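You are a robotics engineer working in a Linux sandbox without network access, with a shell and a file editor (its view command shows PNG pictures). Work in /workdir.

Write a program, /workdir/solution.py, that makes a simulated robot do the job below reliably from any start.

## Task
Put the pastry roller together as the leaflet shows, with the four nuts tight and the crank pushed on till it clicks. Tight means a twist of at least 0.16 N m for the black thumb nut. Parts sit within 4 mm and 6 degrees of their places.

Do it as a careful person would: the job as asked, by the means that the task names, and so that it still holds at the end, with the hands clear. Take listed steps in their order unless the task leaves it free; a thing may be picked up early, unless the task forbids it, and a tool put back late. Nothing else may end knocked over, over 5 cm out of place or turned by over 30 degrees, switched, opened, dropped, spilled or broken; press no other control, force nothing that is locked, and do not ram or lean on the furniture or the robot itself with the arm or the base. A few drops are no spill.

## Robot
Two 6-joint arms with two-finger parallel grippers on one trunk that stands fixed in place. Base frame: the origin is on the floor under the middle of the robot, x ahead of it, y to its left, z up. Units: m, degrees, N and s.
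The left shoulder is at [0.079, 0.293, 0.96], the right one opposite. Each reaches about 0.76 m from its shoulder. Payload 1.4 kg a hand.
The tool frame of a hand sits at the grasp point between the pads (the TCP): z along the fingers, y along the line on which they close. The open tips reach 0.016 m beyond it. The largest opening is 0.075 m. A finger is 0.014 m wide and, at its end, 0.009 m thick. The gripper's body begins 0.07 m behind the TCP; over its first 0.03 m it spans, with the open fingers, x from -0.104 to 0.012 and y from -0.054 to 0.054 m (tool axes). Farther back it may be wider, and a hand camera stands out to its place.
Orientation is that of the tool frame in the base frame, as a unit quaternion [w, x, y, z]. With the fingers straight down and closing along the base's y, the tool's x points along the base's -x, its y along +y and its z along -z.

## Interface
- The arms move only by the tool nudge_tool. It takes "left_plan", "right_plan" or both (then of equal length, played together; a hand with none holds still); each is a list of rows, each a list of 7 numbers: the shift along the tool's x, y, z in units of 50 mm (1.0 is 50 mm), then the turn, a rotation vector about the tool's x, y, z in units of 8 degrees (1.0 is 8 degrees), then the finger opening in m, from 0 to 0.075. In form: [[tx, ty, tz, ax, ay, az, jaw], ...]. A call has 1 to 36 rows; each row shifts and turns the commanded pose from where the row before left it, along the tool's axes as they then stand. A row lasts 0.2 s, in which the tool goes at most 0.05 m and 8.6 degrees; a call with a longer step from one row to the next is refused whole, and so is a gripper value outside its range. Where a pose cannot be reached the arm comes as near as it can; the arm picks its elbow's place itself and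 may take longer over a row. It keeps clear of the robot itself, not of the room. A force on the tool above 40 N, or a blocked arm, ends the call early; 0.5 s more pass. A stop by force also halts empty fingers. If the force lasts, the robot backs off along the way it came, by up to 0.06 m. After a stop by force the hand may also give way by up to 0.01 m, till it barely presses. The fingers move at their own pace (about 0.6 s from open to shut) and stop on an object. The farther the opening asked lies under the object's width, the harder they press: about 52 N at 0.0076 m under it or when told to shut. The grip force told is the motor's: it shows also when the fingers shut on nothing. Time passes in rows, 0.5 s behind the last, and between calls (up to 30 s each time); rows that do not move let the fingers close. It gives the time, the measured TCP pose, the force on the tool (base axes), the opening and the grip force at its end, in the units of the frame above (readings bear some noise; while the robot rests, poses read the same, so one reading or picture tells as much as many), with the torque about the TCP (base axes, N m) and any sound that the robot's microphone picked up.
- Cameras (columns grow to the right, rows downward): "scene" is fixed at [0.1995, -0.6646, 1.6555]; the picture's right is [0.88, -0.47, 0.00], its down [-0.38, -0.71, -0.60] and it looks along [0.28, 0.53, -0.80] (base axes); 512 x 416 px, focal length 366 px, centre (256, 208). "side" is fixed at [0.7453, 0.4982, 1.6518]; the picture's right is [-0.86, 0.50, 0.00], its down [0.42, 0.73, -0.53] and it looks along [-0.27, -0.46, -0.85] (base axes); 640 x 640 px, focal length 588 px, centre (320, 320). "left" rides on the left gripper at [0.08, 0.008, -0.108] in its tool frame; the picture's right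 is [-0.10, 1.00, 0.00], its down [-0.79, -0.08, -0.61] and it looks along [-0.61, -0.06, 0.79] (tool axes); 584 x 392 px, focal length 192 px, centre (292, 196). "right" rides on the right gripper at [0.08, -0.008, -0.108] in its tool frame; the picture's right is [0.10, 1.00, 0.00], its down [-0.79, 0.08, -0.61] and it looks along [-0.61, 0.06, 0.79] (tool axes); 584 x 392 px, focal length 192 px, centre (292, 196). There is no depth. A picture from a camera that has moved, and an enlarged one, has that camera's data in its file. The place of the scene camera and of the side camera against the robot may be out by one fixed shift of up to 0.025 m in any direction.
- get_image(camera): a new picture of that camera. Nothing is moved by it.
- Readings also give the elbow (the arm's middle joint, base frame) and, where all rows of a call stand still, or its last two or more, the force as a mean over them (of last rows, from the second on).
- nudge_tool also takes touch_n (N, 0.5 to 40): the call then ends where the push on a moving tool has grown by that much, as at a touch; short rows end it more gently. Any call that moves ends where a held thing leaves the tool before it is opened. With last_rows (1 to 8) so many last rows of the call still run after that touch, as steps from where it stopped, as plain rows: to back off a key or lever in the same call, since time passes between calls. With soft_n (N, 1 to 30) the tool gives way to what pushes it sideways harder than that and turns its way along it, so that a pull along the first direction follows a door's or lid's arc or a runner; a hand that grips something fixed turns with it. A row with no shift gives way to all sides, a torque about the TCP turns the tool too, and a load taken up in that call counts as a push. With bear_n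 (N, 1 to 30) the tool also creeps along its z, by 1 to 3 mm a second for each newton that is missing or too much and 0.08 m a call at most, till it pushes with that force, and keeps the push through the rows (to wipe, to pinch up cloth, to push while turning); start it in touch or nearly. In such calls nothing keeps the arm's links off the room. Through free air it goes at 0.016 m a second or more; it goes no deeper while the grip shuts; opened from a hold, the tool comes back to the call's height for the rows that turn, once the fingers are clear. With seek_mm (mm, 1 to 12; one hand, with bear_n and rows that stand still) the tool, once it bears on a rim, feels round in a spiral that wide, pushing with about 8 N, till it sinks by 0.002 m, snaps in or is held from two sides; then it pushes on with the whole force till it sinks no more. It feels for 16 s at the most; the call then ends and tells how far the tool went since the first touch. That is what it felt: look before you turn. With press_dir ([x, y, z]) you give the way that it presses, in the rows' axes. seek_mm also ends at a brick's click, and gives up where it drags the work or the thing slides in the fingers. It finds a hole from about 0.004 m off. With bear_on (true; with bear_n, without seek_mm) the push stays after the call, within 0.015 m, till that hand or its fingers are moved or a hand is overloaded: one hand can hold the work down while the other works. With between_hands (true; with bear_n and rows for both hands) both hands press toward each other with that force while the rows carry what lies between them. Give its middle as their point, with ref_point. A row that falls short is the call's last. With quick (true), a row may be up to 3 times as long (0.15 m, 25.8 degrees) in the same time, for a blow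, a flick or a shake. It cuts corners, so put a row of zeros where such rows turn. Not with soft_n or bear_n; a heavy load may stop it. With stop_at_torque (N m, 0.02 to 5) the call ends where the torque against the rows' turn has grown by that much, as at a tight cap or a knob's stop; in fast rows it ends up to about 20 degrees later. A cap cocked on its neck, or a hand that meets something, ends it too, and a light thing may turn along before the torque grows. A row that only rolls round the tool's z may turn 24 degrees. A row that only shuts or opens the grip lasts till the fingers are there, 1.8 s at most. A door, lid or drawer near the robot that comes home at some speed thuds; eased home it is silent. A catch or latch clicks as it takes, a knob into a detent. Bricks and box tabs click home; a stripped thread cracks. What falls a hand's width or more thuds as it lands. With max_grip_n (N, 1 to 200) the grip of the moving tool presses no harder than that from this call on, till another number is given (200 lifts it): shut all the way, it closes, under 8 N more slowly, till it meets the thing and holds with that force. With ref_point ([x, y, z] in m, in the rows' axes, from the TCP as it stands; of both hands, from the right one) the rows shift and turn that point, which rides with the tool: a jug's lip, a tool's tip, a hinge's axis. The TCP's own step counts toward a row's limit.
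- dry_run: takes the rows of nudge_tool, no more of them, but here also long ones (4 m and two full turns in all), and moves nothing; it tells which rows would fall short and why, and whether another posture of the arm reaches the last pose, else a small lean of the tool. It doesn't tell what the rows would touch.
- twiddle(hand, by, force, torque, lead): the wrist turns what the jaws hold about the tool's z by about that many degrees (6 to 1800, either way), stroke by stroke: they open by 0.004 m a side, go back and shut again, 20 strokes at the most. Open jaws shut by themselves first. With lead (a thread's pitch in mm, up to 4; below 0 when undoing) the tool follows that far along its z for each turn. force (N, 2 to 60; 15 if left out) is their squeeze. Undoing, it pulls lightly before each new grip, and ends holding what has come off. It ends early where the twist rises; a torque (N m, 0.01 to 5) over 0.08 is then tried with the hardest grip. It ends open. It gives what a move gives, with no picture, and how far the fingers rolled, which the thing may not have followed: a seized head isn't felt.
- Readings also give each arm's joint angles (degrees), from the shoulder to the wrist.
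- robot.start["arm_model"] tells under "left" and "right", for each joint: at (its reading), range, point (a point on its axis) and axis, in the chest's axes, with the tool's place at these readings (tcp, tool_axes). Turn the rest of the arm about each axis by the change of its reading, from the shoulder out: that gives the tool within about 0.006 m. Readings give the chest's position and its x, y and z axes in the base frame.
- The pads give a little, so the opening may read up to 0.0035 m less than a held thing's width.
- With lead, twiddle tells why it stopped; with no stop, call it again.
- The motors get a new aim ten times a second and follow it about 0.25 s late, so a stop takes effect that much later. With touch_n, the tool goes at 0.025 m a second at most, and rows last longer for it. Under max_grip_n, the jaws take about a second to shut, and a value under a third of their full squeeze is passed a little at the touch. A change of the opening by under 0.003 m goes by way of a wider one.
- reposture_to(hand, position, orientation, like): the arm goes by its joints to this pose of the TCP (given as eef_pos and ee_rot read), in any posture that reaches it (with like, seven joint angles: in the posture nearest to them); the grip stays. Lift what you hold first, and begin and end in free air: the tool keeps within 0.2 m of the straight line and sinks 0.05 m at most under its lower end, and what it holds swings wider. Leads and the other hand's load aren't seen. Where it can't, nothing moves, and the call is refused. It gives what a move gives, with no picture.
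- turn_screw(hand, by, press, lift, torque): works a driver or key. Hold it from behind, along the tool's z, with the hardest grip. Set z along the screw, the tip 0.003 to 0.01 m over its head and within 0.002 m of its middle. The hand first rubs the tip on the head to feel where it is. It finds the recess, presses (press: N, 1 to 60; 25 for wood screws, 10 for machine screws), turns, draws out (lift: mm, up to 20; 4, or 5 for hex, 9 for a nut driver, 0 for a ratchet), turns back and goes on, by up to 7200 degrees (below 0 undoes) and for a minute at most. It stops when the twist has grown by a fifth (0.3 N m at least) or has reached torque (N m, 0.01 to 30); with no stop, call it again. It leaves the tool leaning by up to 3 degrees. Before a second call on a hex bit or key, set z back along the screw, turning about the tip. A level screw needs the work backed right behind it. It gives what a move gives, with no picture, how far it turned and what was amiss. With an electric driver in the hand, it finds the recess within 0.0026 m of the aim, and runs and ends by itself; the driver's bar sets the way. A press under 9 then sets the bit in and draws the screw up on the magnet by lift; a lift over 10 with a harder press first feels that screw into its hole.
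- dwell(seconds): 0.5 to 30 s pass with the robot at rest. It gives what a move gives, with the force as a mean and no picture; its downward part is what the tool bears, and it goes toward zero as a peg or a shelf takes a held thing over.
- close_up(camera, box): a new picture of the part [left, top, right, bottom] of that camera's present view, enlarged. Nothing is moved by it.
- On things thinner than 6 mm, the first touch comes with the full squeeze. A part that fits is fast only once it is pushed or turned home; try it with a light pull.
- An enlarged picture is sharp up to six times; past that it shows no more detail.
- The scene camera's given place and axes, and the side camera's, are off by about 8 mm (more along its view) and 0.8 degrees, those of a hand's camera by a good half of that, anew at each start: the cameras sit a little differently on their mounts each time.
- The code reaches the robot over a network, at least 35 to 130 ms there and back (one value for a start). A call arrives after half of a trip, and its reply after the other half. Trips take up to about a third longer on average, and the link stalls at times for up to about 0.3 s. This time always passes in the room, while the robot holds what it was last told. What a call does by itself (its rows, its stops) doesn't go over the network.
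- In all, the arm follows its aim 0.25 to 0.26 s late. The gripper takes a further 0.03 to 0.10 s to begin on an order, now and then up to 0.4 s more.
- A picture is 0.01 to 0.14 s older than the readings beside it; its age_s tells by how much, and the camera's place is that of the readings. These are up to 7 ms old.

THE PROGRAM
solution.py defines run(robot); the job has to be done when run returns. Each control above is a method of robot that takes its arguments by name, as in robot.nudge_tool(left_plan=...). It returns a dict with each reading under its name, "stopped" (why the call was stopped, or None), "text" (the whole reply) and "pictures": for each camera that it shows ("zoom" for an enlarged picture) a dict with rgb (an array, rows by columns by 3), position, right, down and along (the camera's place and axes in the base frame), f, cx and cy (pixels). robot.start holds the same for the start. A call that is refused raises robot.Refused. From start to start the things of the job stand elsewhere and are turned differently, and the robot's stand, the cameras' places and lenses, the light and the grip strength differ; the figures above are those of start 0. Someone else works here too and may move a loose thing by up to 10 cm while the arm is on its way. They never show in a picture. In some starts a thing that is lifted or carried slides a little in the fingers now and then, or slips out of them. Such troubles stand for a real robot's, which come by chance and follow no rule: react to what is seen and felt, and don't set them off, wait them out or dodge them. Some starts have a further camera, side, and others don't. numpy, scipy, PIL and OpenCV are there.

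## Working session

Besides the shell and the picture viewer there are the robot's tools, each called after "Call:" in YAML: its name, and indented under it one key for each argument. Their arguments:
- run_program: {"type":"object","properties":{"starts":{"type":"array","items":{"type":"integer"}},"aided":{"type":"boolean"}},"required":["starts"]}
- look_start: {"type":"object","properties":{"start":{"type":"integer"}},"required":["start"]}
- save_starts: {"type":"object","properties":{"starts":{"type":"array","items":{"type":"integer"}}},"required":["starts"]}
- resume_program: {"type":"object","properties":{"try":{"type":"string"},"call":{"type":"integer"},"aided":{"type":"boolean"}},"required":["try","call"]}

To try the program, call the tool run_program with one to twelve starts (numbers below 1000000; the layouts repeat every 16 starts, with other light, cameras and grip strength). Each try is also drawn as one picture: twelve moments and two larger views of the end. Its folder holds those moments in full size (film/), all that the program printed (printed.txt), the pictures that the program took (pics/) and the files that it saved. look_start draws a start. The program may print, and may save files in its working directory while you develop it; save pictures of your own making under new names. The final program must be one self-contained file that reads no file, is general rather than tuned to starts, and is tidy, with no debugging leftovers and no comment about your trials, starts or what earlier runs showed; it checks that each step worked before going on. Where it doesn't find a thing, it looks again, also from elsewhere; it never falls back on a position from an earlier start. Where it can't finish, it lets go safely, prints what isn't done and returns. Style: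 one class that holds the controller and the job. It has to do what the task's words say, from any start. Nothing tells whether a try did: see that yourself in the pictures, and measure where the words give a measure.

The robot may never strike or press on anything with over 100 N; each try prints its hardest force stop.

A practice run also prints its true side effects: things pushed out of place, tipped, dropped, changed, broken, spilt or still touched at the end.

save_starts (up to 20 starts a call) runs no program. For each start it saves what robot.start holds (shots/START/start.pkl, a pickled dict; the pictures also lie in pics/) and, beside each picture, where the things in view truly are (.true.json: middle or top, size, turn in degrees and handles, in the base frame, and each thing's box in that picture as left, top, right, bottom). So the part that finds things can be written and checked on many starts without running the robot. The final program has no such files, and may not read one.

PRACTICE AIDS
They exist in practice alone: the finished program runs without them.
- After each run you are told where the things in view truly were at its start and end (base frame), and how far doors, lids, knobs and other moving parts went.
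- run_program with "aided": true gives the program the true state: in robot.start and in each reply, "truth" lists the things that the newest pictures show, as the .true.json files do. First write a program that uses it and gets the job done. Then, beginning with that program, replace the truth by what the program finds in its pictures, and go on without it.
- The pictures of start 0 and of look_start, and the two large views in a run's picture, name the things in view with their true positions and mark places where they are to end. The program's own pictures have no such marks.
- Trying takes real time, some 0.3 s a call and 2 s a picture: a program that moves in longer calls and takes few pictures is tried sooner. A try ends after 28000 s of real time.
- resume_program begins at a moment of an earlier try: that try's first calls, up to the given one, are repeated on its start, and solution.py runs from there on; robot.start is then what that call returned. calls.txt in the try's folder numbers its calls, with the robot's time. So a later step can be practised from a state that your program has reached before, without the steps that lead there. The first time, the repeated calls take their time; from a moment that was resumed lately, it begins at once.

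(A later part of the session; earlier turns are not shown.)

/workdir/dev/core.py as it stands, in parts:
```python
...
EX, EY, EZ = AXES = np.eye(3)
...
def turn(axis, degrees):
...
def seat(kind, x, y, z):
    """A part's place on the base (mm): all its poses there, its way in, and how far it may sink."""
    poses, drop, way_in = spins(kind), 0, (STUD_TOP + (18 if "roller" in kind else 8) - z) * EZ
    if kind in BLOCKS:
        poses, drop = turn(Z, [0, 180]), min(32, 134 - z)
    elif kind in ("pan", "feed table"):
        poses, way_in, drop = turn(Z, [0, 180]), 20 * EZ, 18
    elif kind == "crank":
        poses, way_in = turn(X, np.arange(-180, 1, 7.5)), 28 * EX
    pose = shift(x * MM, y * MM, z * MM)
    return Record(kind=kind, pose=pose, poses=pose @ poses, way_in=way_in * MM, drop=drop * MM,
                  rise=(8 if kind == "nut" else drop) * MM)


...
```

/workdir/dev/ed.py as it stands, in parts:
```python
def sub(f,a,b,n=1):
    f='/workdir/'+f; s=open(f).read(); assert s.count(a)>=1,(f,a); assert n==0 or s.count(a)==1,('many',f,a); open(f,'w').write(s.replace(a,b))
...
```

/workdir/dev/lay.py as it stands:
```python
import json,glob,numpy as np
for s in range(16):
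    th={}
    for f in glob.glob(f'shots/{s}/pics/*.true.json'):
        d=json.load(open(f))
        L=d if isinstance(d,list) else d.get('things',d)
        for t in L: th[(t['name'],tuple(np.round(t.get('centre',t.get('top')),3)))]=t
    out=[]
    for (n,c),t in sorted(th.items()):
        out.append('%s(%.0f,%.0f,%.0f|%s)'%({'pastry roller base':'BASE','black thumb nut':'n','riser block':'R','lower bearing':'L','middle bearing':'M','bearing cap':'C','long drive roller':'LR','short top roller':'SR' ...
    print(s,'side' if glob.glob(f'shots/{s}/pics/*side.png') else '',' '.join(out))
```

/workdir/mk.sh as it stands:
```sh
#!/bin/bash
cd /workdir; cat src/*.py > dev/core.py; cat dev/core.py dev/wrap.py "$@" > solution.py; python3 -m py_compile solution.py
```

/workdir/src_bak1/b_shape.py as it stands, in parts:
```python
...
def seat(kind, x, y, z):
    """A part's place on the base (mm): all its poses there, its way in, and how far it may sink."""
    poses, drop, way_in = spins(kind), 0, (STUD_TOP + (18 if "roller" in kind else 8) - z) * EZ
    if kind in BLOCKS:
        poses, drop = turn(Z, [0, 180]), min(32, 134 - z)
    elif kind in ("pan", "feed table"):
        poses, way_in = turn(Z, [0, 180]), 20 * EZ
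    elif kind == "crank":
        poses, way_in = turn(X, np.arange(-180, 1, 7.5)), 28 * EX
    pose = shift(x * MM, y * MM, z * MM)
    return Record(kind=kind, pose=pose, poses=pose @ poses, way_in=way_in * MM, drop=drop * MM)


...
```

```bash
cd /workdir && cat src/g_nut.py src/i_job.py dev/wrap.py dev/r5.py dev/p1.py dev/p2.py dev/p3.py dev/off.py dev/ed.py
```

```text
    # ------------------------------------------------------------------------------------ nuts

    def stroke(self, arm, nut, pose, grips):
        """The longest clockwise turn of a nut about a pose in the base's frame that the arm can
        make with one of the grips; gives the nut's poses along it, and the grip."""
        poses = pose @ turn(Z, np.arange(360, -360, -STROKE_STEP))
        q = self.joints(arm, self.base.pose @ poses @ inv(grips)[:, None])
        free = leeway(q) > 2
        free[free] = self.clearance(arm, self.relief(without=nut), q[free], NUT_GAP) > 0
        lengths = np.zeros(free.shape, int)
        for k in range(len(poses)):
            lengths[:, k] = np.minimum(STROKE // STROKE_STEP, lengths[:, k - 1] + 1) * free[:, k]
        worth = lengths * grips[:, 2, 2, None] ** 4
        row, end = np.unravel_index(worth.argmax(), worth.shape)
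        return poses[end + 1 - lengths[row, end]:end + 1], grips[row]

    def start_nut(self, arm, seat):
        """Turns the nut on its stud with a slight wobble, till a light pull shows that the thread
        has caught."""
        nut, up = arm.load, shift(*seat.way_in)
        for wobble in np.array([2, 3, 3, 4, 4]) * MM:
            poses, _ = self.stroke(arm, nut, shift(z=0.008) @ seat.pose, arm.grip[None])
            if len(poses) * STROKE_STEP < 45:
                break
            poses = shift(z=-0.008) @ poses
            self.go(arm, self.base.pose @ shift(z=0.008) @ up @ poses[0] @ inv(arm.grip))
            base = self.align(arm, up @ poses[0], 1 * MM, EZ)
            phase = np.linspace(0, np.pi, len(poses))
            radius = wobble * np.sin(phase)
            circles = shift(radius * np.cos(6 * phase), radius * np.sin(6 * phase), 2 * MM)
            tools = base @ circles @ poses @ inv(arm.grip)
            self.glide(arm, tools[0], 0.005, free=False)
            self.follow(arm, self.joints(arm, tools), len(poses) * 0.24 * MM, free=False)
            pulled = base @ up @ poses[-1] @ inv(arm.grip)
            self.glide(arm, pulled, 0.005, start=tools[-1], free=False, rest=1)
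            if self.holding(arm) and origin(pulled - self.pose(arm))[2] > 3.5 * MM:
                self.glide(arm, shift(z=-0.009) @ pulled, 0.005, start=pulled, free=False)
                self.release(arm, 0.03 * EZ)
                nut.seat = seat.pose
                return nut
        raise Setback("the nut does not catch the thread")

    def turn_nut(self, arm, tools):
        """Plays a stroke; gives how far it got, and whether the nut is tight."""
        path = self.joints(arm, tools)
        if self.follow(arm, path, free=False, stop_at_torque=0.25):
            return len(path), False
        first = norm(path - arm.q, axis=1).argmin()
        for k in range(first, min(first + 15, len(path) - 1)):
            self.follow(arm, path[k:k + 2], free=False, rest=2)
            if self.reply[arm.name + "_torque"][Z] > TIGHT:
                return k + 2, True
        return min(first + 16, len(path)), False

    def tighten(self, nut, seat):
        """Runs a nut down its stud, stroke by stroke, till it takes a firm twist."""
        pitches = np.array([0, 10, -10, 20, -20, 30, -30])
        grips = inv(shift(z=12.5 * MM) @ hanging(0, pitches) @ shift(z=-PAD))
        plans = [(*self.stroke(arm, nut, nut.seat, grips), arm) for arm in self.arms]
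        poses, grip, arm = max(plans, key=lambda plan: len(plan[0]) - 50 * norm(
            origin(self.pose(plan[2]) - nut.pose)))
        if len(poses) * STROKE_STEP < 30:
            raise Setback("the nut cannot be turned from here")
        tools = poses @ inv(grip)
        self.set_jaws(arm, NUT_GAP)
        self.go(arm, self.base.pose @ shift(z=0.04) @ tools[0])
        height = np.clip(self.seating(arm, nut, seat)[Z], 0, 0.009)
        _, base = self.view_machine(arm)
        self.glide(arm, base @ shift(z=height) @ tools[0], 0.012)
        tight, turned = False, 0
        while not tight and turned < 11 * 360:
            stroke = base @ shift(z=max(0, height - turned * THREAD / 360)) @ tools
            self.settle(arm, stroke[0], 2.5 * MM, tries=2)
            self.set_jaws(arm, 0)
            count, tight = self.turn_nut(arm, stroke) if arm.gap > 0.024 else (0, False)
            self.set_jaws(arm, NUT_GAP)
            if not count:
                break
            turned += count * STROKE_STEP
            if not tight:
                self.follow(arm, np.r_[[arm.q], self.joints(arm, stroke[count - 1::-1])], rest=1)
        self.glide(arm, shift(z=0.04) @ self.pose(arm))
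        height = self.seating(arm, nut, seat)[Z]
        if not tight or height > 4 * MM:
            raise Setback("the nut is not tight")

    # --------------------------------------------------------------------------------- the job

    def back_off(self, arm):
        """Lifts the hand straight up till it is clear of everything."""
        for _ in range(5):
            if self.clearance(arm, self.relief(), arm.q, arm.gap, self.load_skin(arm)) > 1:
                break
            self.glide(arm, shift(z=0.03) @ self.pose(arm))

    def recover(self, setback, seat):
        """Gets back to empty hands and a true picture of the workplace."""
        if setback.thing is not None:
            setback.thing.missing, setback.thing.seat = True, None
        for arm in self.arms:
            if arm.load is not None and not self.holding(arm):
                arm.load.pose, arm.load.missing = self.pose(arm) @ arm.grip, True
                arm.load = None
            self.back_off(arm)
        if self.base.missing:
            self.find_base(self.nearer_arm(origin(self.base.pose)))
        for arm in self.arms:
            if arm.load is not None:
                self.set_down(arm, self.places_of(seat))
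        for thing in self.loose(*KIT, "long roller"):
            if thing.missing and not self.landed(thing, seat):
                self.refind(thing)

    def landed(self, thing, seat):
        """Tells whether a part that was lost over its seat has come down on it."""
        place = origin(self.base.pose @ seat.pose)
        arm = self.nearer_arm(place)
        if thing.kind != seat.kind or norm((origin(thing.pose) - place)[:2]) > 0.03:
            return False
        try:
            self.look_at(arm, place, 0.28)
            self.seating(arm, thing, seat, SURE)
        except Setback:
            return False
        return True

    def install(self, seat):
        thing = next((t for t in self.things if t.seat is seat.pose), None)
        if seat.kind == "nut":
            self.tighten(thing or self.start_nut(self.fetch(seat), seat), seat)
        elif seat.kind == "crank":
            self.fit_crank(seat)
        elif thing is None:
            self.insert(self.fetch(seat), seat)

    def persist(self, seat):
        """Installs a part, and begins anew after each setback."""
        setback = None
        for _ in range(6):
            try:
                if setback:
                    self.recover(setback, seat)
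                return self.install(seat)
            except Setback as error:
                setback = error
        raise setback


# ===== development wrapper =====
import pickle, time, traceback
np.set_printoptions(linewidth=200, suppress=True, precision=2)
_LOG = open('log.txt', 'w', buffering=1)
def S6(x): return np.round(np.r_[x[:3]*1e3, x[3:]], 1)
def P6(T): return np.round(np.r_[T[:3,3]*1e3, np.degrees(np.arctan2(T[1,0],T[0,0])), np.degrees(np.arccos(np.clip(T[2,2],-1,1)))], 1)
class Spy:
    def __init__(s, r): s._r=r; s.start=r.start; s.Refused=r.Refused; s.n=0; s.truth=r.start.get('truth'); s.t=r.start.get('t',0); s.last=None
    def __getattr__(s, name):
        f=getattr(s._r,name)
        def call(**k):
            s.n+=1; r=f(**k); s.last=r; s.t=r.get('t',s.t)
            if r.get('truth') is not None and r.get('pictures'): s.truth=r['truth']
            if r.get('stopped'): log('   STOPPED', name, r['stopped'])
            for key in r:
                if 'out of reach' in key or 'sound' in key or 'heard' in key: log('   NOTE', key, r[key])
            return r
        return call
SPY=[None]
def log(*a): print('[%d %.0f]'%(SPY[0].n, SPY[0].t), *a, file=_LOG)
_fit=fit; LASTFIT=[]
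def fit(body, pose, pictures, covariance, widths, blocks=None, mean=None):
    f=_fit(body,pose,pictures,covariance,widths,blocks,mean); LASTFIT.append((body,f,pictures,blocks,pose)); del LASTFIT[:-40]; return f
_locate=locate; LASTLOC=[None]; LASTLOCS=[]
def locate(body,pose,picture,*a,**k):
    f=_locate(body,pose,picture,*a,**k); f.picture=picture; LASTLOC[0]=f; LASTLOCS.append(f); del LASTLOCS[:-12]; return f
def overlay(picture, items, name):
    im=np.ascontiguousarray(picture.rgb[:,:,::-1])
    for body,pose,blocks,col in items:
        pts=act(pose,outline(body,pose,picture)[0]); pts=pts[in_view(picture,pts,blocks)]
        for u in project(picture,pts): cv2.circle(im,(int(u[0]*16),int(u[1]*16)),8,col,-1,cv2.LINE_AA,4)
    cv2.imwrite(name,im,[cv2.IMWRITE_JPEG_QUALITY,88])
class Dev(Assembler):
    def __init__(s, robot):
        SPY[0]=Spy(robot); s.shots=[]; s.small=[]; super().__init__(SPY[0])
    def photo(s, arm, box=None):
        p=super().photo(arm,box); p.n=SPY[0].n; p.truth=SPY[0].truth
        s.shots.append(dict(n=p.n,arm=arm.name,q=p.q,gap=p.gap,f=p.f,centre=p.centre,pose=p.pose,tool=p.tool,white=p.white,truth=p.truth,box=box)); return p
    def calibrate_mount(s, arm):
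        m=arm.mount.copy(); ok=super().calibrate_mount(arm); log('mount',arm.name,ok,S6(untwist(m@inv(arm.mount))),'score %.2f'%max(f[1].score for f in LASTFIT[-18:]),arm.white); return ok
    def sight_base(s, pictures, *a, **k):
        b=s.base_pose(s.state); r=super().sight_base(pictures,*a,**k); body,f,_,blocks,_=LASTFIT[-1]
        log('base',pictures[0].arm.name,'pic',pictures[0].n,'score %.2f share %.2f'%(f.score,f.share),'innov',S6(untwist(inv(b)@f.pose)),'->',s.state[-4:]*[1e3,1e3,1e3,1],'' if r is not None else 'FAILED')
        if r is None or f.score<.5: overlay(pictures[0],[(body,f.pose,blocks,(255,0,255))],'o%04d_base.jpg'%pictures[0].n)
        return r
    def sight(s, thing, picture, *a, **k):
        b=thing.pose; r=super().sight(thing,picture,*a,**k); f=LASTLOC[0]
        log('sight',thing.kind,'pic',picture.n,'merit %.2f score %.2f share %.2f'%(f.merit,f.score,f.share),'moved',S6(untwist(inv(b)@f.pose)),'' if r else 'FAILED')
        picture.items=getattr(picture,'items',[])+[(thing.body,f.pose,s.blocks(thing),(255,0,255) if r else (0,0,255))]
        overlay(picture,picture.items,'o%04d_sight.jpg'%picture.n); return r
    def sight_around(s, thing, picture):
        super().sight_around(thing,picture); overlay(picture,picture.items+[(t.body,t.pose,None,(255,255,0)) for t in s.loose('tray')],'o%04d_sight.jpg'%picture.n)
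    def inspect(s, arm, *a, **k):
        g=arm.grip; r=False
        try: super().inspect(arm,*a,**k); r=True
        finally:
            f=LASTLOC[0]; picture=f.picture
            log('inspect' if s.holding(arm) else 'EMPTY',arm.load.kind,'pic',picture.n,'merit %.2f score %.2f share %.2f gap %.1f'%(f.merit,f.score,f.share,arm.gap*1e3),'moved',S6(untwist(inv(picture.tool)@f.pose@inv(g))),'' if r else 'FAILED')
            overlay(picture,[(arm.load.body,f.pose,None,(255,0,255))],'o%04d_hand.jpg'%picture.n)
    def pick(s, plan):
        log('PICK',plan.thing.kind,plan.arm.name,'cost %.1f skew %d gap %.0f'%(plan.cost,plan.skew,plan.gap*1e3),'tool',P6(plan.tool),'grip',S6(untwist(inv(plan.grip)))[:3]); super().pick(plan)
    def seating(s, arm, thing, seat, *a):
        del LASTLOCS[:]
        try: r=super().seating(arm,thing,seat,*a); log('SEATED',thing.kind,S6(r),'merits',np.array([f.merit for f in LASTLOCS])); return r
        finally:
            if LASTLOCS: f=max(LASTLOCS,key=lambda f:f.merit); p=f.picture; overlay(p,[(thing.body,f.pose,s.blocks(thing),(255,0,255))],'o%04d_seat.jpg'%p.n)
    def recover(s, e, seat):
        log('SETBACK',e); print('[%d]'%SPY[0].n,e); s.dump('back%d.pkl'%SPY[0].n); super().recover(e,seat)
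    def refind(s, thing):
        p=thing.pose; super().refind(thing); log('REFIND',thing.kind,P6(p),'->',P6(thing.pose),'missing' if thing.missing else '')
    def search(s, kind, count, pictures, *a, **k):
        r=super().search(kind,count,pictures,*a,**k); log('search',kind,len(pictures),*['%s %.2f'%(P6(t.pose),t.merit) for t in r]); return r
    def turn_nut(s, arm, tools):
        r=super().turn_nut(arm,tools); log('  stroke',len(tools),r,'T',s.reply[arm.name+'_torque'],'F',s.reply[arm.name+'_contact_force'],'gap %.1f'%(arm.gap*1e3)); return r
    def install(s, seat):
        k=[x is seat for x in LEAFLET].index(True); log('STEP',k,seat.kind); super().install(seat); s.dump('s%d.pkl'%(k+1)); log('DUMP',k+1)
    def press(s, *a):
        r=super().press(*a); log('PRESS',r.name); return r
    def settle(s, arm, goal, *a, **k):
        n=SPY[0].n; e=S6(untwist(inv(goal)@s.pose(arm))); super().settle(arm,goal,*a,**k); log('  settle',SPY[0].n-n,e,'->',S6(untwist(inv(goal)@s.pose(arm))))
    def drive(s, arm, goal, relief):
        ok=super().drive(arm,goal,relief)
        if not ok: log('drive failed',arm.name,arm.q,goal)
        return ok
    def dump(s, name='state.pkl', **more):
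        pickle.dump(dict(state=s.state,doubt=s.doubt,arms=[dict(vars(a),load=None if a.load is None else [t is a.load for t in s.things].index(True)) for a in s.arms],things=[{k:v for k,v in vars(t).items() if k!='body'} for t in s.things],shots=s.shots,far=s.far,level=s.level,**more),open(name,'wb'))
    def restore(s, name):
        d=pickle.load(open(name,'rb')); s.state,s.doubt=d['state'],d['doubt']; s.far=d.get('far',.62); s.level=d.get('level')
        s.things=[Record(**{'misses':0,'astray':False,'missing':False,**t},body=SHAPES[t['kind']]) for t in d['things']]; s.base=s.things[0]
        for t in s.things:
            if t.seat is not None: t.seat=min([x for x in LEAFLET if x.kind==t.kind],key=lambda x:norm(origin(x.pose-t.seat))).pose
        s.arms=[Record(**a) for a in d['arms']]
        for a in s.arms:
            if not hasattr(a,'f'): a.f=[x['f'] for x in d['shots'] if x['arm']==a.name][0]; a.size=(584,392)
        for a in s.arms: a.load=None if a.load is None else s.things[a.load]
        return d
def run(robot):
    a=Dev(robot); t0=time.process_time()
    try:
        a.calibrate(); a.survey()
        for t in a.things: log('thing',t.kind,P6(t.pose),'%.2f'%getattr(t,'merit',0),'%.2f'%getattr(t,'stub',0))
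        a.dump('s0.pkl'); log('DUMP',0)
        for st in LEAFLET[:-1]: a.persist(st)
        st=LEAFLET[-1]; arm=a.fetch(st); above,local=a.hover_over(arm,st); base=a.align(arm,above,1*MM,EX); a.dump('crank.pkl',above=above,local=local); log('DUMP crank')
    except Exception: print(traceback.format_exc()[-500:]); a.dump()
    import resource; print('cpu %.0f mem %.0f'%(time.process_time()-t0,resource.getrusage(0).ru_maxrss/1e3))
from off import *
def surveyed(run):
    d=pickle.load(open(f'runs/{run}/state.pkl','rb')); s=Assembler(Fake()); s.state,s.doubt=d['state'],d['doubt']
    s.things=[thing_at(t['kind'],t['pose']) for t in pickle.load(open(f'runs/{run}/things.pkl','rb'))]; s.base=s.things[0]
    for t in sorted([t for t in s.things if t.kind=='short roller'],key=lambda t:t.pose[0,3])[:1]: t.kind='long roller'; t.body=SHAPES[t.kind]
    level=np.zeros(MAP_SIZE,np.uint8); corners=np.concatenate([act(t.pose,t.body.corners) for t in s.things])[:,1::-1]
    s.level=cv2.fillConvexPoly(level,cv2.convexHull(np.round((corners-MAP_CORNER[::-1])/CELL).astype(np.int32)),1)>0
    return s
def simulate(s,name,first=0):
    out=[]; t00=time.time()
    for k,st in enumerate(LEAFLET):
        places=s.places_of(st); txt=st.kind[:4]+':'; things=s.loose(st.kind)
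        if not things: out.append(txt+'NONE'); continue
        thing=things[0]
        for _ in range(4*(k>=first)):
            p=s.plan_fetch(things,places)
            if not np.isfinite(p.cost): txt+=' NOPLAN'+str([list(map(int,P6(t.pose)[[0,1,3]])) for t in things]); break
            a=p.arm; a.load,a.grip,a.width=p.thing,p.grip,p.width; things=[p.thing]; thing=p.thing
            txt+=' %s%.0f/s%.0f/t%.0f/w%.0f'%(a.name[0].upper(),p.cost,p.skew,np.degrees(np.arccos(-p.tool[2,2])),p.width*1e3)
            G=s.plan_place(a,places)
            if G is not None:
                txt+=' t%.0f'%(np.degrees(np.arccos(-(G@inv(a.grip))[2,2])))
                if st.kind=='nut':
                    txt+=' %d'%(3*len(s.stroke(a,thing,shift(z=.008)@st.pose,a.grip[None])[0])); a.load=None
                    grips=inv(shift(z=12.5*MM)@hanging(0,np.array([0,10,-10,20,-20,30,-30]))@shift(z=-PAD))
                    for b in s.arms: ps,g=s.stroke(b,thing,st.pose,grips); txt+=' %s%d@%.0f'%(b.name[0],3*len(ps),np.degrees(np.arccos(-g[2,2])))
                a.load=None; break
            S=s.stands(p.thing,places,s.relief(floor=-1)); G=s.plan_place(a,S); a.load=None
            if G is None: txt+=' NOSTAND'; break
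            p.thing.pose=G
        thing.seat=st.pose; thing.pose=s.base.pose@st.pose
        if k>=first: out.append(txt)
    print(name,'%.0fs'%(time.time()-t00),'base',P6(s.base.pose)[[0,1,3]],' | '.join(out),flush=True)
if __name__=='__main__':
  for run in sys.argv[2:]: simulate(surveyed(run),run[4:],int(sys.argv[1]))
from p1 import *
def upto(s,n):
    for st in LEAFLET[:n]:
        t=s.loose(st.kind)[0]; t.seat=st.pose; t.pose=s.base.pose@st.pose
def why(run,n,pick=0):
    s=surveyed(run); upto(s,n); st=LEAFLET[n]; t=s.loose(st.kind)[pick]; places=s.places_of(st); relief=s.relief(floor=-1)
    print(run,st.kind,P6(t.pose),'others',[(o.kind,list(map(int,P6(o.pose)[[0,1,3]]))) for o in s.things if o is not t and o.seat is None and norm(origin(o.pose-t.pose))<.14])
    hold=holds(t.kind,t.pose@spins(t.kind))
    for arm in s.arms:
        on=s.rate_places(arm,t.kind,places,hold,relief).costs
        tools=t.pose@hold.poses; q=s.joints(arm,tools); lw=np.minimum(leeway(q),leeway(s.joints(arm,shift(*HOVER)@tools)))
        sf=s.shortfall(arm,relief,q,hold.widths+.012)[:,0]
        for w in np.unique(hold.widths):
            m=hold.widths==w; print('  ',arm.name,w,'holds',m.sum(),'onward',np.isfinite(on[m]).sum(),'reach',(lw[m]>2).sum(),'best leeway %.0f'%lw[m].max(),'clear',((lw>2)&(sf<0)&m).sum(),'all',((lw>2)&(sf<0)&m&np.isfinite(on)).sum())
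if __name__=='__main__':
    for r in ('20','21','22','31'): why('009_start'+r,16)
    why('009_start20',15); why('009_start28',14)
from p2 import *
def detail(run,n,pick=0):
    why(run,n,pick)
    s=surveyed(run); upto(s,n); st=LEAFLET[n]; t=s.loose(st.kind)[pick]; places=s.places_of(st); relief=s.relief(floor=-1)
    S=s.stands(t,places,relief); print('  stands',np.isfinite(S.costs).sum(),np.sort(S.costs)[:3])
    hold=holds(t.kind,t.pose@spins(t.kind))
    for arm in s.arms:
        on=s.rate_places(arm,t.kind,S,hold,relief).costs; print('  ',arm.name,'to stand',np.isfinite(on).sum(),on.min(), s.plan_pick(arm,t,S,relief).cost)
    arm=s.arms[1]; tools=t.pose@hold.poses; q=s.joints(arm,tools); lw=np.minimum(leeway(q),leeway(s.joints(arm,shift(*HOVER)@tools)))
    sf=s.shortfall(arm,relief,q,hold.widths+.012)[:,0]
    for k in sorted(np.flatnonzero(lw>2),key=lambda k:sf[k])[:6]: print('   w',hold.widths[k],P6(tools[k]),'lw %.0f sf %.1f'%(lw[k],sf[k]*1e3),'tip',(act(tools[k],hand_skin(hold.widths[k]+.012))[:,2].min()-act(t.pose,t.body.corners)[:,2].min())*1e3,'table',s.table())
    return s,t,places,relief,hold
detail('009_start31',16)
s,t,places,relief,hold=detail('009_start28',14)
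arm=s.arms[1]
for arm in s.arms:
  tools=(places.poses[:,None]@hold.poses).reshape(-1,4,4); w=np.tile(hold.widths,2); q=s.joints(arm,tools); lw=leeway(q); sf=s.shortfall(arm,relief,q,w+.009)[:,0]
  for k in sorted(np.flatnonzero(lw>2),key=lambda k:sf[k])[:4]: print(arm.name,'seat w',w[k],P6(tools[k]),'lw %.0f sf %.1f'%(lw[k],sf[k]*1e3))
s=surveyed('009_start25'); k=int(np.argmin([t.pose[0,3] for t in s.loose('nut')])); detail('009_start25',10,k)
import sys,pickle,glob,time; sys.path[:0]=['dev','.']
from core import *
import core
from mont import mont
np.set_printoptions(linewidth=200,suppress=True,precision=2)
def S6(x): return np.round(np.r_[x[:3]*1e3, x[3:]], 1)
def P6(T): return np.round(np.r_[T[:3,3]*1e3, np.degrees(np.arctan2(T[1,0],T[0,0])), np.degrees(np.arccos(np.clip(T[2,2],-1,1)))], 1)
class Fake:
    def __init__(s): s.start=pickle.load(open('shots/0/start.pkl','rb'))
def load(run,name='state.pkl'):
    d=pickle.load(open(f'runs/{run}/{name}','rb')); s=Assembler(Fake()); s.state,s.doubt=d['state'],d['doubt']
    s.things=[Record(**{'misses':0,'astray':False,'missing':False,**t},body=SHAPES[t['kind']]) for t in d['things']]
    for t in s.things:
        if t.seat is not None: t.seat=min([x for x in LEAFLET if x.kind==t.kind],key=lambda x:norm(origin(x.pose-t.seat))).pose
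    if s.things: s.base=s.things[0]
    s.arms=[Record(**a) for a in d['arms']]
    for a in s.arms: a.load=None if a.load is None else s.things[a.load]
    for a in s.arms:
        if not hasattr(a,'f'): a.f=[x['f'] for x in d['shots'] if x['arm']==a.name][0]; a.size=(584,392)
    s.far=d.get('far',.62); s.level=d.get('level')
    s.d=d; s.run=run; return s
def surveyed(run):
    s=load(run); s.things=[Record(**t,body=SHAPES[t['kind']]) for t in pickle.load(open(f'runs/{run}/things.pkl','rb'))]; s.base=s.things[0]; s.surveyed=True
    for t in sorted([t for t in s.things if t.kind=='short roller'],key=lambda t:t.pose[0,3])[:1]: t.kind='long roller'; t.body=SHAPES[t.kind]
    s.map_level_ground([pic(s,n) for n in s.d['survey']]); return s
def pic(s,n,asis=False):
    sh=[x for x in s.d['shots'] if x['n']==n][0]; fs=sorted([f for f in glob.glob(f'runs/{s.run}/pics/*.png') if '/000_' not in f],key=lambda f:int(f.split('/')[-1].split('_')[0])); fs=fs[-len(s.d['shots']):]; rgb=cv2.imread(fs[[x['n'] for x in s.d['shots']].index(n)])[:,:,::-1].copy()
    arm=[a for a in s.arms if a.name==sh['arm']][0]
    p=Record(arm=arm,q=sh['q'],gap=sh['gap'],rgb=rgb,f=sh['f'],white=arm.white,centre=sh['centre'],colours=None,smooth=cv2.GaussianBlur(rgb.astype(np.float32),(0,0),.7),truth=sh['truth'],n=n)
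    s.register(p)
    if asis: p.blocks=p.blocks@p.tool@inv(sh['tool']); p.pose,p.tool=sh['pose'],sh['tool']
    return p
def overlay(picture,items,scale=1,im=None):
    if im is None: im=cv2.resize(picture.rgb[:,:,::-1],None,fx=scale,fy=scale,interpolation=cv2.INTER_CUBIC)
    for body,pose,col,*bl in items:
        pts=act(pose,outline(body,pose,picture)[0]); pts=pts[in_view(picture,pts,*bl)]
        for u in (project(picture,pts)+.5)*scale-.5: cv2.circle(im,(int(u[0]*16),int(u[1]*16)),8,col,-1,cv2.LINE_AA,4)
    return im
def sub(f,a,b,n=1):
    f='/workdir/'+f; s=open(f).read(); assert s.count(a)>=1,(f,a); assert n==0 or s.count(a)==1,('many',f,a); open(f,'w').write(s.replace(a,b))
def span(f,a,b,new):
    f='/workdir/'+f; s=open(f).read(); i=s.index(a); j=s.index(b,i+1) if b else len(s); open(f,'w').write(s[:i]+new+s[j:])
```

```bash
cd /workdir && cat src/c_vis.py; python3 dev/lay.py
```

```text
# -------------------------------------------------------------------------------------- vision
# A picture has rgb, f, centre, the camera's pose, and the planes of the solids that block its view.

def planes_at(body, pose):
    return body.planes @ inv(pose)


def hidden(planes, eye, points):
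    """Which points lie behind or deep inside one of the solids."""
    if not len(planes) or not len(points):
        return np.zeros(len(points), bool)
    rate = (planes[..., :3].reshape(-1, 3) @ (points - eye).T).reshape(len(planes), 12, -1)
    rate[np.abs(rate) < 1e-12] = 1e-12
    t = -(planes[..., :3] @ eye + planes[..., 3] + 0.4 * MM)[..., None] / rate
    enter, leave = np.where(rate < 0, t, 0).max(1), np.where(rate > 0, t, 1).min(1)
    return (enter < leave).any(0)


def project(picture, points):
    local = (points - origin(picture.pose)) @ picture.pose[:3, :3]
    return local[..., :2] / np.maximum(local[..., 2:], 0.01) * picture.f + picture.centre


def inside(picture, pixels, border=3):
    return ((pixels > border) & (pixels < np.array(picture.rgb.shape[1::-1]) - 1 - border)).all(-1)


def outline(body, pose, picture):
    """The points and tangents of the edges that face the camera, in the body's own frame."""
    eye, edges = origin(inv(pose) @ picture.pose), body.edges
    sight, tangent, radius = eye - edges[:, :3], edges[:, 3:6], edges[:, 12:]
    across = np.cross(tangent, sight)
    sine = np.clip(np.abs(radius) / (norm(across, axis=1, keepdims=True) + 1e-9), 0, 0.99)
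    across, sight = unit(across), unit(sight)
    points = (edges[:, :3] + across * radius * np.sqrt(1 - sine ** 2)
              + np.cross(across, tangent) * np.abs(radius) * sine)
    faces = (sight[:, None] * edges[:, 6:12].reshape(-1, 2, 3)).sum(2)
    facing = (faces.max(1) > 0.08) & (faces.min(1) < (0.1 if body.rounded else 2))
    seen = (facing | (radius[:, 0] != 0)) & (np.abs((sight * tangent).sum(1)) < 0.97)
    seen[seen] = ~hidden(body.planes, eye, points[seen])
    return points[seen], tangent[seen]


def in_view(picture, points, blocks=None):
    seen = inside(picture, project(picture, points))
    blocks = picture.blocks if blocks is None else np.concatenate([picture.blocks, blocks])
    seen[seen] = ~hidden(blocks, origin(picture.pose), points[seen])
    return seen


def painted(body, pose, picture):
    """The spots of paint that face the camera."""
    sight = unit(origin(inv(pose) @ picture.pose) - body.paint[:, :3])
    paint = body.paint[(sight * body.paint[:, 3:6]).sum(1) > 0.2]
    return paint[:, :3], paint[:, 6].astype(int)


def sample(image, pixels):
    pixels = pixels.astype(np.float32)
    return cv2.remap(image, pixels[..., 0], pixels[..., 1], cv2.INTER_LINEAR,
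                     borderMode=cv2.BORDER_REPLICATE)


def edges_near(picture, pixels, tangents, reach):
    """The offsets and strengths of the strongest picture edges across each model edge."""
    stride = max(1.0, reach / 12)
    steps = np.arange(-np.ceil(reach / stride) - 2, np.ceil(reach / stride) + 3) * stride
    across = pixels[:, None] + steps[:, None] * (tangents[:, ::-1] * [-1, 1])[:, None]
    colours = sum(sample(picture.smooth, across + k * tangents[:, None])
                  for k in (-1.5, 0, 1.5)) / 3
    slope = norm(colours[:, 2:] - colours[:, :-2], axis=2) / (norm(colours[:, 1:-1], axis=2) + 60)
    before, here, after = slope[:, :-2], slope[:, 1:-1], slope[:, 2:]
    peak = np.where((here > before) & (here >= after) & (here > 0.02), here, 0)
    bend = np.minimum(before - 2 * here + after, -1e-6)
    offsets = steps[2:-2] + stride * np.clip(0.5 * (before - after) / bend, -0.5, 0.5)
    best = np.argsort(-peak, 1)[:, :4]
    peak = np.take_along_axis(peak, best, 1)
    return np.take_along_axis(offsets, best, 1), peak ** 2 / (peak ** 2 + 0.07 ** 2)


def fit(body, pose, pictures, covariance, widths, blocks=None, mean=None):
    """Moves a body till its edges lie on those of the pictures.

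    The widths (mm) are the ever narrower bands in which edges are looked for.  Gives the pose, the
    share of the edges that were found, the share that was in view, and the pictures' information.
    """
    mean, stiffness = pose if mean is None else mean, inv(covariance)
    found = Record(pose=pose, score=0.0, share=0.0, information=np.zeros((6, 6)))
    for width in widths:
        bands, found.share = [], 0.0
        for picture in pictures:
            points, tangents = outline(body, pose, picture)
            seen = in_view(picture, act(pose, points), blocks)
            if seen.sum() < 8:
                continue
            found.share = max(found.share, seen.mean())
            points, tangents = points[seen], tangents[seen]
            pixels = project(picture, act(pose, points))
            along = unit(project(picture, act(pose, points + tangents * MM)) - pixels)
            depth = np.median(act(inv(picture.pose) @ pose, points)[:, 2])
            sigma = max(0.8, width * MM * picture.f / depth)
            offsets, strength = edges_near(picture, pixels, along, 2.5 * sigma + 1)
            across = along[:, ::-1] * [-1, 1]
            bands.append((picture, points, across, (pixels * across).sum(1)[:, None] + offsets,
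                          strength, sigma))
        if not bands:
            return found
        for _ in range(4):
            information, pull, support = np.zeros((6, 6)), np.zeros(6), []
            for picture, points, across, goals, strength, sigma in bands:
                to_camera = inv(picture.pose) @ pose
                local = act(to_camera, points)
                miss = goals - (project(picture, act(pose, points)) * across).sum(1)[:, None]
                votes = strength * np.exp(-0.5 * (miss / sigma) ** 2)
                total = votes.sum(1)
                weight = total / (total + 0.1) / sigma ** 2 / 3
                slope = np.c_[across, -(across * local[:, :2]).sum(1) / local[:, 2]]
                slope = picture.f / local[:, 2:] * slope @ to_camera[:3, :3]
                slope = np.c_[slope, np.radians(np.cross(points, slope))]
                information += slope.T @ (slope * weight[:, None])
                pull += slope.T @ (weight * (votes * miss).sum(1) / (total + 1e-12))
                support.append(votes.max(1))
            pull += stiffness @ untwist(inv(pose) @ mean)
            pose = pose @ twist(np.linalg.solve(information + stiffness, pull))
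        found.pose, found.score, found.information = pose, np.concatenate(support).mean(), information
    return found


def locate(body, pose, picture, covariance, blocks):
    """The best of several fits that begin as far around the pose as its covariance suggests."""
    best, deviations = None, np.linalg.cholesky(covariance).T
    for step in np.r_[np.zeros((1, 6)), deviations, -deviations]:
        if best and norm(act(twist(step), body.corners) - body.corners, axis=1).max() < 2.5 * MM:
            continue
        found = fit(body, pose @ twist(step), [picture], covariance, (3.5, 2, 1.2, 0.7, 0.45),
                    blocks, pose)
        if best is None or found.score > best.score + 0.01:
            best = found
    best.merit = best.score * (0.65 + 0.35 * colour_match(body, best.pose, picture, blocks))
    return best


def colour_maps(picture):
    """How much each pixel looks like each of the parts' colours."""
    if picture.colours is None:
        rgb = picture.smooth / picture.white + 4
        r, g, b = np.moveaxis(rgb, -1, 0)
        bright = rgb.max(-1) / np.percentile(rgb.max(-1), 70)
        pale = rgb.min(-1) / rgb.max(-1)
        rough = cv2.blur(np.abs(bright - cv2.blur(bright, (9, 9))), (11, 11))
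        picture.colours = np.stack([
            ramp(g / r, 1.08, 1.3) * ramp(g / b, 0.9, 1.05),
            ramp(g / r - b / g, 0.1, 0.25) * ramp(g / r, 0.5, 0.6) * ramp(g / r, 1.25, 1.1),
            ramp(pale, 0.65, 0.78) * ramp(bright, 0.6, 0.95),
            ramp(r / g, 1.7, 2.1),
            ramp(bright, 0.7, 0.45) * ramp(pale, 0.55, 0.7),
            ramp(pale, 0.5, 0.7),
            ramp(pale, 0.5, 0.7) * ramp(rough, 0.015, 0.045),
            ramp(b / r, 0.7, 1.0)]).astype(np.float32)
    return picture.colours


def colour_match(body, pose, picture, blocks=None):
    points, colours = painted(body, pose, picture)
    seen = in_view(picture, act(pose, points), blocks)
    if not seen.any():
        return 0.0
    u, v = project(picture, act(pose, points[seen])).round().astype(int).T
    return float(colour_maps(picture)[colours[seen], v, u].mean())


def edge_maps(picture, reach):
    """For eight directions: how strong an edge of that direction lies near each pixel."""
    level = norm(picture.smooth, axis=2) + 60
    dx, dy = (cv2.Sobel(picture.smooth, cv2.CV_32F, *order, ksize=1) for order in ((1, 0), (0, 1)))
    xx, xy, yy = (cv2.GaussianBlur((a * b).sum(2) / level ** 2, (0, 0), 0.8)
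                  for a, b in ((dx, dx), (dx, dy), (dy, dy)))
    power, direction = np.hypot(xx - yy, 2 * xy), np.arctan2(2 * xy, xx - yy)
    strength = power / (power + 0.08 ** 2)
    disc = cv2.getStructuringElement(cv2.MORPH_ELLIPSE, (2 * max(1, round(reach / 2)) + 1,) * 2)
    maps = [strength * ramp(-np.cos(direction - k * np.pi / 4), 0.3, 0.9) for k in range(8)]
    return np.stack([cv2.GaussianBlur(cv2.dilate(m.astype(np.float32), disc), (0, 0), reach / 3)
                     for m in maps])


def open_view(picture):
    """Which pixels the hand leaves free."""
    height, width = picture.rgb.shape[:2]
    v, u = grid(np.arange(2, height, 4), np.arange(2, width, 4))
    rays = np.c_[(np.c_[u, v] - picture.centre) / picture.f, np.ones(len(u))]
    free = ~hidden(picture.blocks, origin(picture.pose), act(picture.pose, rays))
    free = free.reshape(len(range(2, height, 4)), -1).astype(np.uint8)
    return cv2.resize(cv2.erode(free, None), (width, height), interpolation=cv2.INTER_NEAREST) > 0


def sweep(body, rest, picture, area, count):
    """The best few poses of a body that rests as given, anywhere in the area (x0, x1, y0, y1)."""
    grain, colours = body.grain * MM, colour_maps(picture)
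    anchor = act(rest, np.array([body.anchor[:3]]) * MM)[0]
    places = np.stack(grid(np.arange(*area[:2], grain), np.arange(*area[2:], grain), anchor[2:]), 1)
    places = places[inside(picture, project(picture, places))]
    u, v = project(picture, places).astype(int).T
    places = places[cv2.blur(colours[body.anchor[3]], (5, 5))[v, u] > 0.35]
    places = places[in_view(picture, places)]
    if not len(places):
        return []
    depth = np.median(norm(places - origin(picture.pose), axis=1))
    free = open_view(picture)
    edges = np.where(free, edge_maps(picture, max(2.0, grain * picture.f / depth)), 0.3)
    edges, colours = (np.pad(maps, ((0, 0), (1, 1), (1, 1)))
                      for maps in (edges, np.where(free, colours, 0.3)))
    size = norm(act(rest, body.corners)[:, :2] - anchor[:2], axis=1).max()
    period = body.period if abs(rest[2, 2]) > 0.9 else 360
    yaws = np.linspace(0, period, 1 + int(np.radians(period) * size / grain / 1.5), endpoint=False)
    poses = turn(Z, yaws) @ shift(*-anchor) @ rest
    scores = np.zeros((len(places), len(yaws)))
    cells = np.unique(np.floor(places[:, :2] / 0.14), axis=0, return_inverse=True)[1].ravel()
    sketch = Record(**{**vars(body), "edges": body.edges[::len(body.edges) // 110 + 1]})

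    def gather(maps, layers, points, where):
        u, v = np.moveaxis(project(picture, where[:, None] + points) + 1.5, -1, 0).astype(int)
        return maps[layers, v.clip(0, maps.shape[1] - 1), u.clip(0, maps.shape[2] - 1)].mean(1)

    for cell in range(cells.max() + 1):
        members = np.flatnonzero(cells == cell)
        middle = places[members].mean(0)
        for k, pose in enumerate(poses):
            if k % (1 + len(poses) // 30) == 0:
                points, tangents = outline(sketch, shift(*middle) @ pose, picture)
                dabs, hues = painted(body, shift(*middle) @ pose, picture)
            marks, ahead = act(pose, points), act(pose, points + tangents * MM)
            du, dv = (project(picture, middle + ahead) - project(picture, middle + marks)).T
            bins = np.round(np.arctan2(dv, du) * 8 / np.pi).astype(int) % 8
            few = slice(None, None, len(marks) // 10 + 1)
            likely = members[gather(edges, bins[few], marks[few], places[members]) > 0.2]
            if len(likely):
                scores[likely, k] = (gather(edges, bins, marks, places[likely])
                                     * (0.3 + gather(colours, hues, act(pose, dabs), places[likely])))
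    best = []
    while len(best) < count and scores.max() > 0.3:
        i, k = np.unravel_index(scores.argmax(), scores.shape)
        best.append(shift(*places[i]) @ poses[k])
        near = norm(places - places[i], axis=1) < max(0.02, 0.45 * min(size, 0.08))
        alike = np.abs((yaws - yaws[k] + period / 2) % max(period, 1) - period / 2) < 35
        scores[np.ix_(near, alike)] = 0
    return best


0 side C(483,141,754|-173.0) C(504,277,754|86.0) n(385,366,749|37.0) n(454,56,753|50.0) n(572,-43,749|-73.0) FT(628,-262,787|175.0) P(538,-404,757|-81.0) LR(396,-491,767|-171.0) L(551,212,754|45.0) L(660,385,750|43.0) M(537,397,760|-85.0) M(707,-54,760|-21.0) BASE(421,-153,812|173.0) R(386,248,764|-156.0) R(637,-156,760|-153.0) SR(469,-470,767|-171.0)
1 side C(605,463,750|46.0) C(662,172,750|11.0) n(297,453,749|-90.0) n(384,433,749|-32.0) n(416,199,753|-127.0) FT(510,-242,789|-114.0) P(627,3,753|5.0) LR(325,-379,767|-177.0) L(336,349,754|121.0) L(397,78,750|-92.0) M(489,237,764|119.0) M(582,224,764|-15.0) BASE(430,-50,812|-90.0) R(450,338,764|81.0) R(472,502,760|-33.0) SR(399,-366,767|-177.0)
2 side C(561,31,750|88.0) C(611,-61,750|-157.0) n(285,41,749|14.0) n(353,184,753|-81.0) n(574,251,753|53.0) FT(596,-360,789|149.0) P(490,-355,757|-90.0) LR(336,-417,767|180.0) L(440,245,754|-90.0) L(500,191,754|117.0) M(435,44,760|-98.0) M(629,359,760|72.0) BASE(425,-124,812|-76.0) R(348,301,764|-172.0) R(450,438,760|98.0) SR(411,-408,767|180.0)
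3 side C(493,120,754|160.0) C(548,-218,750|175.0) n(266,201,753|145.0) n(488,261,753|-9.0) n(625,100,749|77.0) FT(554,-425,789|2.0) P(440,-405,757|-90.0) LR(286,-467,767|180.0) L(349,167,754|174.0) L(507,365,750|137.0) M(414,167,764|99.0) M(597,-67,760|-24.0) BASE(352,-164,812|-93.0) R(387,63,764|-94.0) R(397,264,764|96.0) SR(361,-458,767|180.0)
4 side C(522,179,754|-10.0) C(668,80,750|11.0) n(388,204,753|6.0) n(392,301,753|-128.0) n(593,393,749|-167.0) FT(606,-49,787|-77.0) P(543,-367,757|43.0) LR(336,-417,767|180.0) L(378,27,750|79.0) L(416,245,754|-94.0) M(290,424,760|-157.0) M(552,245,764|-90.0) BASE(404,-110,812|-92.0) R(440,125,764|-90.0) R(497,315,764|-85.0) SR(411,-408,767|180.0)
5 side C(430,117,754|126.0) C(526,97,754|108.0) n(285,-45,749|89.0) n(573,218,753|-129.0) n(620,333,749|-75.0) FT(582,-397,791|-87.0) P(636,-185,753|70.0) LR(346,-472,767|-177.0) L(440,195,754|-90.0) L(611,-37,750|-144.0) M(377,365,760|6.0) M(480,372,760|-72.0) BASE(438,-162,812|-91.0) R(479,245,764|-90.0) R(682,16,760|171.0) SR(421,-459,767|-177.0)
6 side C(524,124,754|177.0) C(627,6,750|13.0) n(568,289,753|9.0) n(589,184,753|68.0) n(646,172,753|150.0) FT(609,-334,791|178.0) P(634,-202,753|54.0) LR(386,-417,767|180.0) L(444,190,754|-4.0) L(451,44,750|-117.0) M(514,236,764|-98.0) M(707,125,760|3.0) BASE(439,-108,812|-86.0) R(397,407,760|-105.0) R(602,434,760|-67.0) SR(461,-408,767|180.0)
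7 side C(271,15,750|-135.0) C(516,-2,750|-72.0) n(345,417,749|177.0) n(363,20,749|154.0) n(456,253,753|69.0) FT(536,-225,787|128.0) P(390,-355,757|-90.0) LR(236,-417,767|180.0) L(315,299,754|-128.0) L(353,158,754|14.0) M(451,154,764|-151.0) M(536,344,760|174.0) BASE(333,-149,812|-83.0) R(435,37,760|-162.0) R(506,-110,760|179.0) SR(311,-408,767|180.0)
8 side C(410,271,750|81.0) C(501,121,754|31.0) n(257,61,753|-10.0) n(271,272,749|170.0) n(361,103,753|180.0) FT(491,-518,791|21.0) P(601,-323,753|96.0) LR(286,-567,767|180.0) L(390,35,754|-90.0) L(448,-115,750|-77.0) M(594,99,760|160.0) M(612,-4,760|166.0) BASE(367,-261,812|88.0) R(302,170,764|-110.0) R(357,-14,764|66.0) SR(361,-558,767|180.0)
9 side C(472,87,754|-25.0) C(554,-115,750|179.0) n(196,-198,749|-149.0) n(274,5,753|-102.0) n(461,210,753|-135.0) FT(440,-422,791|-11.0) P(544,-307,753|78.0) LR(236,-517,767|180.0) L(286,150,754|117.0) L(340,85,754|-90.0) M(229,321,760|156.0) M(362,-75,760|-137.0) BASE(363,-249,812|93.0) R(309,235,764|89.0) R(361,25,764|134.0) SR(311,-508,767|180.0)
10 side C(502,175,754|-90.0) C(576,81,750|77.0) n(237,432,749|2.0) n(296,331,753|-135.0) n(298,-48,749|-128.0) FT(582,-268,789|14.0) P(440,-305,757|-90.0) LR(286,-367,767|180.0) L(376,337,754|-104.0) L(515,225,754|68.0) M(433,83,760|-76.0) M(496,318,764|-176.0) BASE(510,-82,812|-105.0) R(267,33,760|-161.0) R(390,175,764|-90.0) SR(361,-358,767|180.0)
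11 side C(633,131,750|39.0) C(673,358,750|130.0) n(355,458,753|-8.0) n(416,479,753|109.0) n(473,504,753|125.0) FT(621,9,787|116.0) P(491,-174,757|105.0) LR(336,-217,767|180.0) L(438,424,754|-93.0) L(598,611,750|-124.0) M(552,505,764|-90.0) M(644,231,760|-64.0) BASE(419,81,812|-82.0) R(418,595,760|83.0) R(570,368,764|52.0) SR(411,-208,767|180.0)
12 side C(454,384,754|-89.0) C(541,-20,750|15.0) n(224,423,749|77.0) n(282,292,753|-168.0) n(435,337,753|-102.0) FT(508,-275,789|3.0) P(390,-305,757|-90.0) LR(236,-367,767|180.0) L(206,97,750|-121.0) L(340,235,754|-90.0) M(246,163,764|73.0) M(308,493,760|-109.0) BASE(314,-67,812|80.0) R(235,353,764|-105.0) R(341,169,764|53.0) SR(311,-358,767|180.0)
13 side C(599,-25,750|-175.0) C(610,-224,750|168.0) n(233,-142,749|-140.0) n(260,291,749|-103.0) n(351,302,749|10.0) FT(552,-400,789|28.0) P(427,-458,757|-89.0) LR(274,-524,767|-179.0) L(292,110,754|14.0) L(396,47,754|-141.0) M(492,108,764|173.0) M(502,205,764|-90.0) BASE(417,-180,812|28.0) R(391,168,764|124.0) R(564,330,760|9.0) SR(349,-513,767|-179.0)
14 side C(588,-3,750|121.0) C(601,170,750|178.0) n(307,8,749|-88.0) n(313,396,749|179.0) n(497,332,749|11.0) FT(595,-181,787|-66.0) P(494,-397,757|-125.0) LR(284,-467,767|-179.0) L(390,135,754|-90.0) L(487,242,754|80.0) M(256,341,760|-83.0) M(511,149,764|-4.0) BASE(368,-198,812|-87.0) R(287,239,764|-6.0) R(526,76,764|-95.0) SR(359,-456,767|-179.0)
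15 side C(563,44,754|2.0) C(607,-122,750|3.0) n(330,50,753|-93.0) n(335,136,753|-95.0) n(395,-73,749|-33.0) FT(547,-447,791|128.0) P(651,-242,753|-61.0) LR(343,-514,767|179.0) L(517,154,754|70.0) L(699,72,750|177.0) M(537,210,764|-90.0) M(640,222,760|-147.0) BASE(400,-237,812|175.0) R(318,300,760|167.0) R(485,24,764|110.0) SR(418,-505,767|179.0)
```

View /workdir/start0/pics/000_side.png

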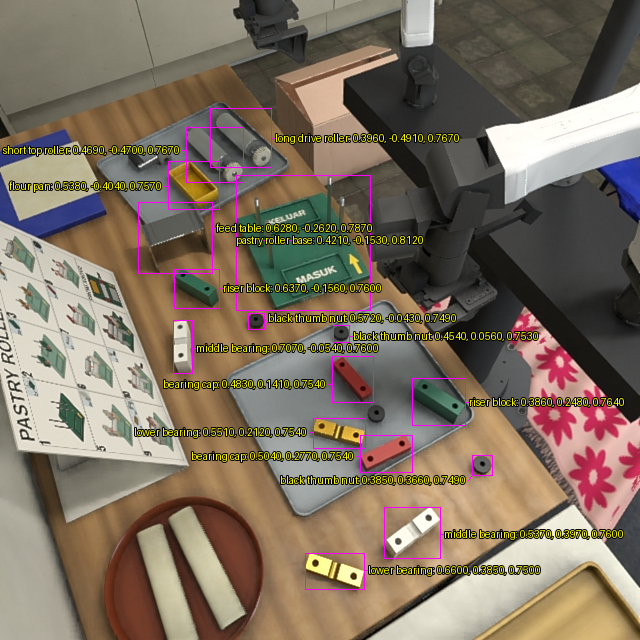

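```bash
cd /workdir && ls v | head -50; ls runs | tail -30; ls dev; du -sh runs; df -h . | tail -1
```

```text
a.png
a10.png
a5.png
b.png
scenes0.png
scenes1.png
009_start21
009_start22
009_start23
009_start25
009_start28
009_start29
009_start30
009_start31
010_start19
011_start19
012_start28
013_start28
014_start28
015_start19
015_start28
016_start28
017_start28
018_start28
019_start28
020_start28
021_start28
022_start28
023_start19
023_start28
024_start28
025_start28
026_start28
027_start28
028_start28
029_start28
core.py
d1.py
d2.py
d3.py
d4.py
d5.py
d6.py
d7.py
dr.py
e1.py
e2.py
e3.py
ed.py
f1.py
f2.py
fr.py
fr2.py
g1.py
g2.py
g3.py
g4.py
g5.py
g6.py
h1.py
h2.py
h3.py
kin0.py
lay.py
lib0.py
mks.py
n1.py
off.py
ov1.py
p0.py
p1.py
p2.py
p3.py
q1.py
r1.py
r2.py
r3.py
r4.py
r5.py
r6.py
r7.py
r8.py
sh.py
showlog.py
t1.py
t2.py
t3.py
t4.py
t5.py
t6.py
views.pkl
vis0.py
wrap.py
910M	runs
/dev/vda        252G  2.4G   79G   3% /
```

```bash
cd /workdir && export OMP_NUM_THREADS=1 && python3 - <<'E'
import sys; sys.path[:0]=['dev']
from ed import *
sub('src/b_shape.py','turn(Z, [0, 180]), 20 * EZ, 18','turn(Z, [0, 180]), 20 * EZ, 45')
sub('src/b_shape.py','turn(X, np.arange(-180, 1, 7.5)), 28 * EX','turn(X, np.arange(0, 360, 7.5)), 28 * EX')
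E
./mk.sh dev/r5.py; python3 dev/p1.py 14 009_start{28,31,19,21,22,25,29}
```

```text
start28 3s base [311.7 -61.4  81. ] pan: R15/s0/t15/w54 t15 | feed: R3/s0/t14/w54 t15 | cran: R3/s0/t8/w22 t11
start31 4s base [ 394.5 -237.7  175.3] pan: R11/s8/t25/w3 t23 | feed: R3/s0/t23/w54 t23 | cran: NOPLAN[[499, -555, -90]]
start19 3s base [ 346.6 -159.6  -93.1] pan: R3/s0/t2/w3 t0 | feed: R3/s0/t21/w54 t23 | cran: R7/s0/t8/w22 t11
start21 3s base [ 438.  -158.5  -91. ] pan: R15/s8/t18/w3 t15 | feed: R9/s8/t24/w54 t23 | cran: R20/s8/t25/w22 t24
start22 4s base [ 434.1 -111.4  -85.9] pan: R13/s30/t31/w3 t30 | feed: R4/s0/t31/w54 t30 | cran: R25/s45/t24/w22 t24
start25 2s base [ 360.8 -251.5   93.1] pan: R3/s0/t2/w3 t0 | feed: R3/s0/t16/w54 t15 | cran: R5/s0/t9/w22 t11
start29 2s base [ 418.3 -181.6   27.9] pan: R3/s0/t2/w3 t0 | feed: R3/s0/t21/w54 t23 | cran: R9/s0/t16/w22 t17
```

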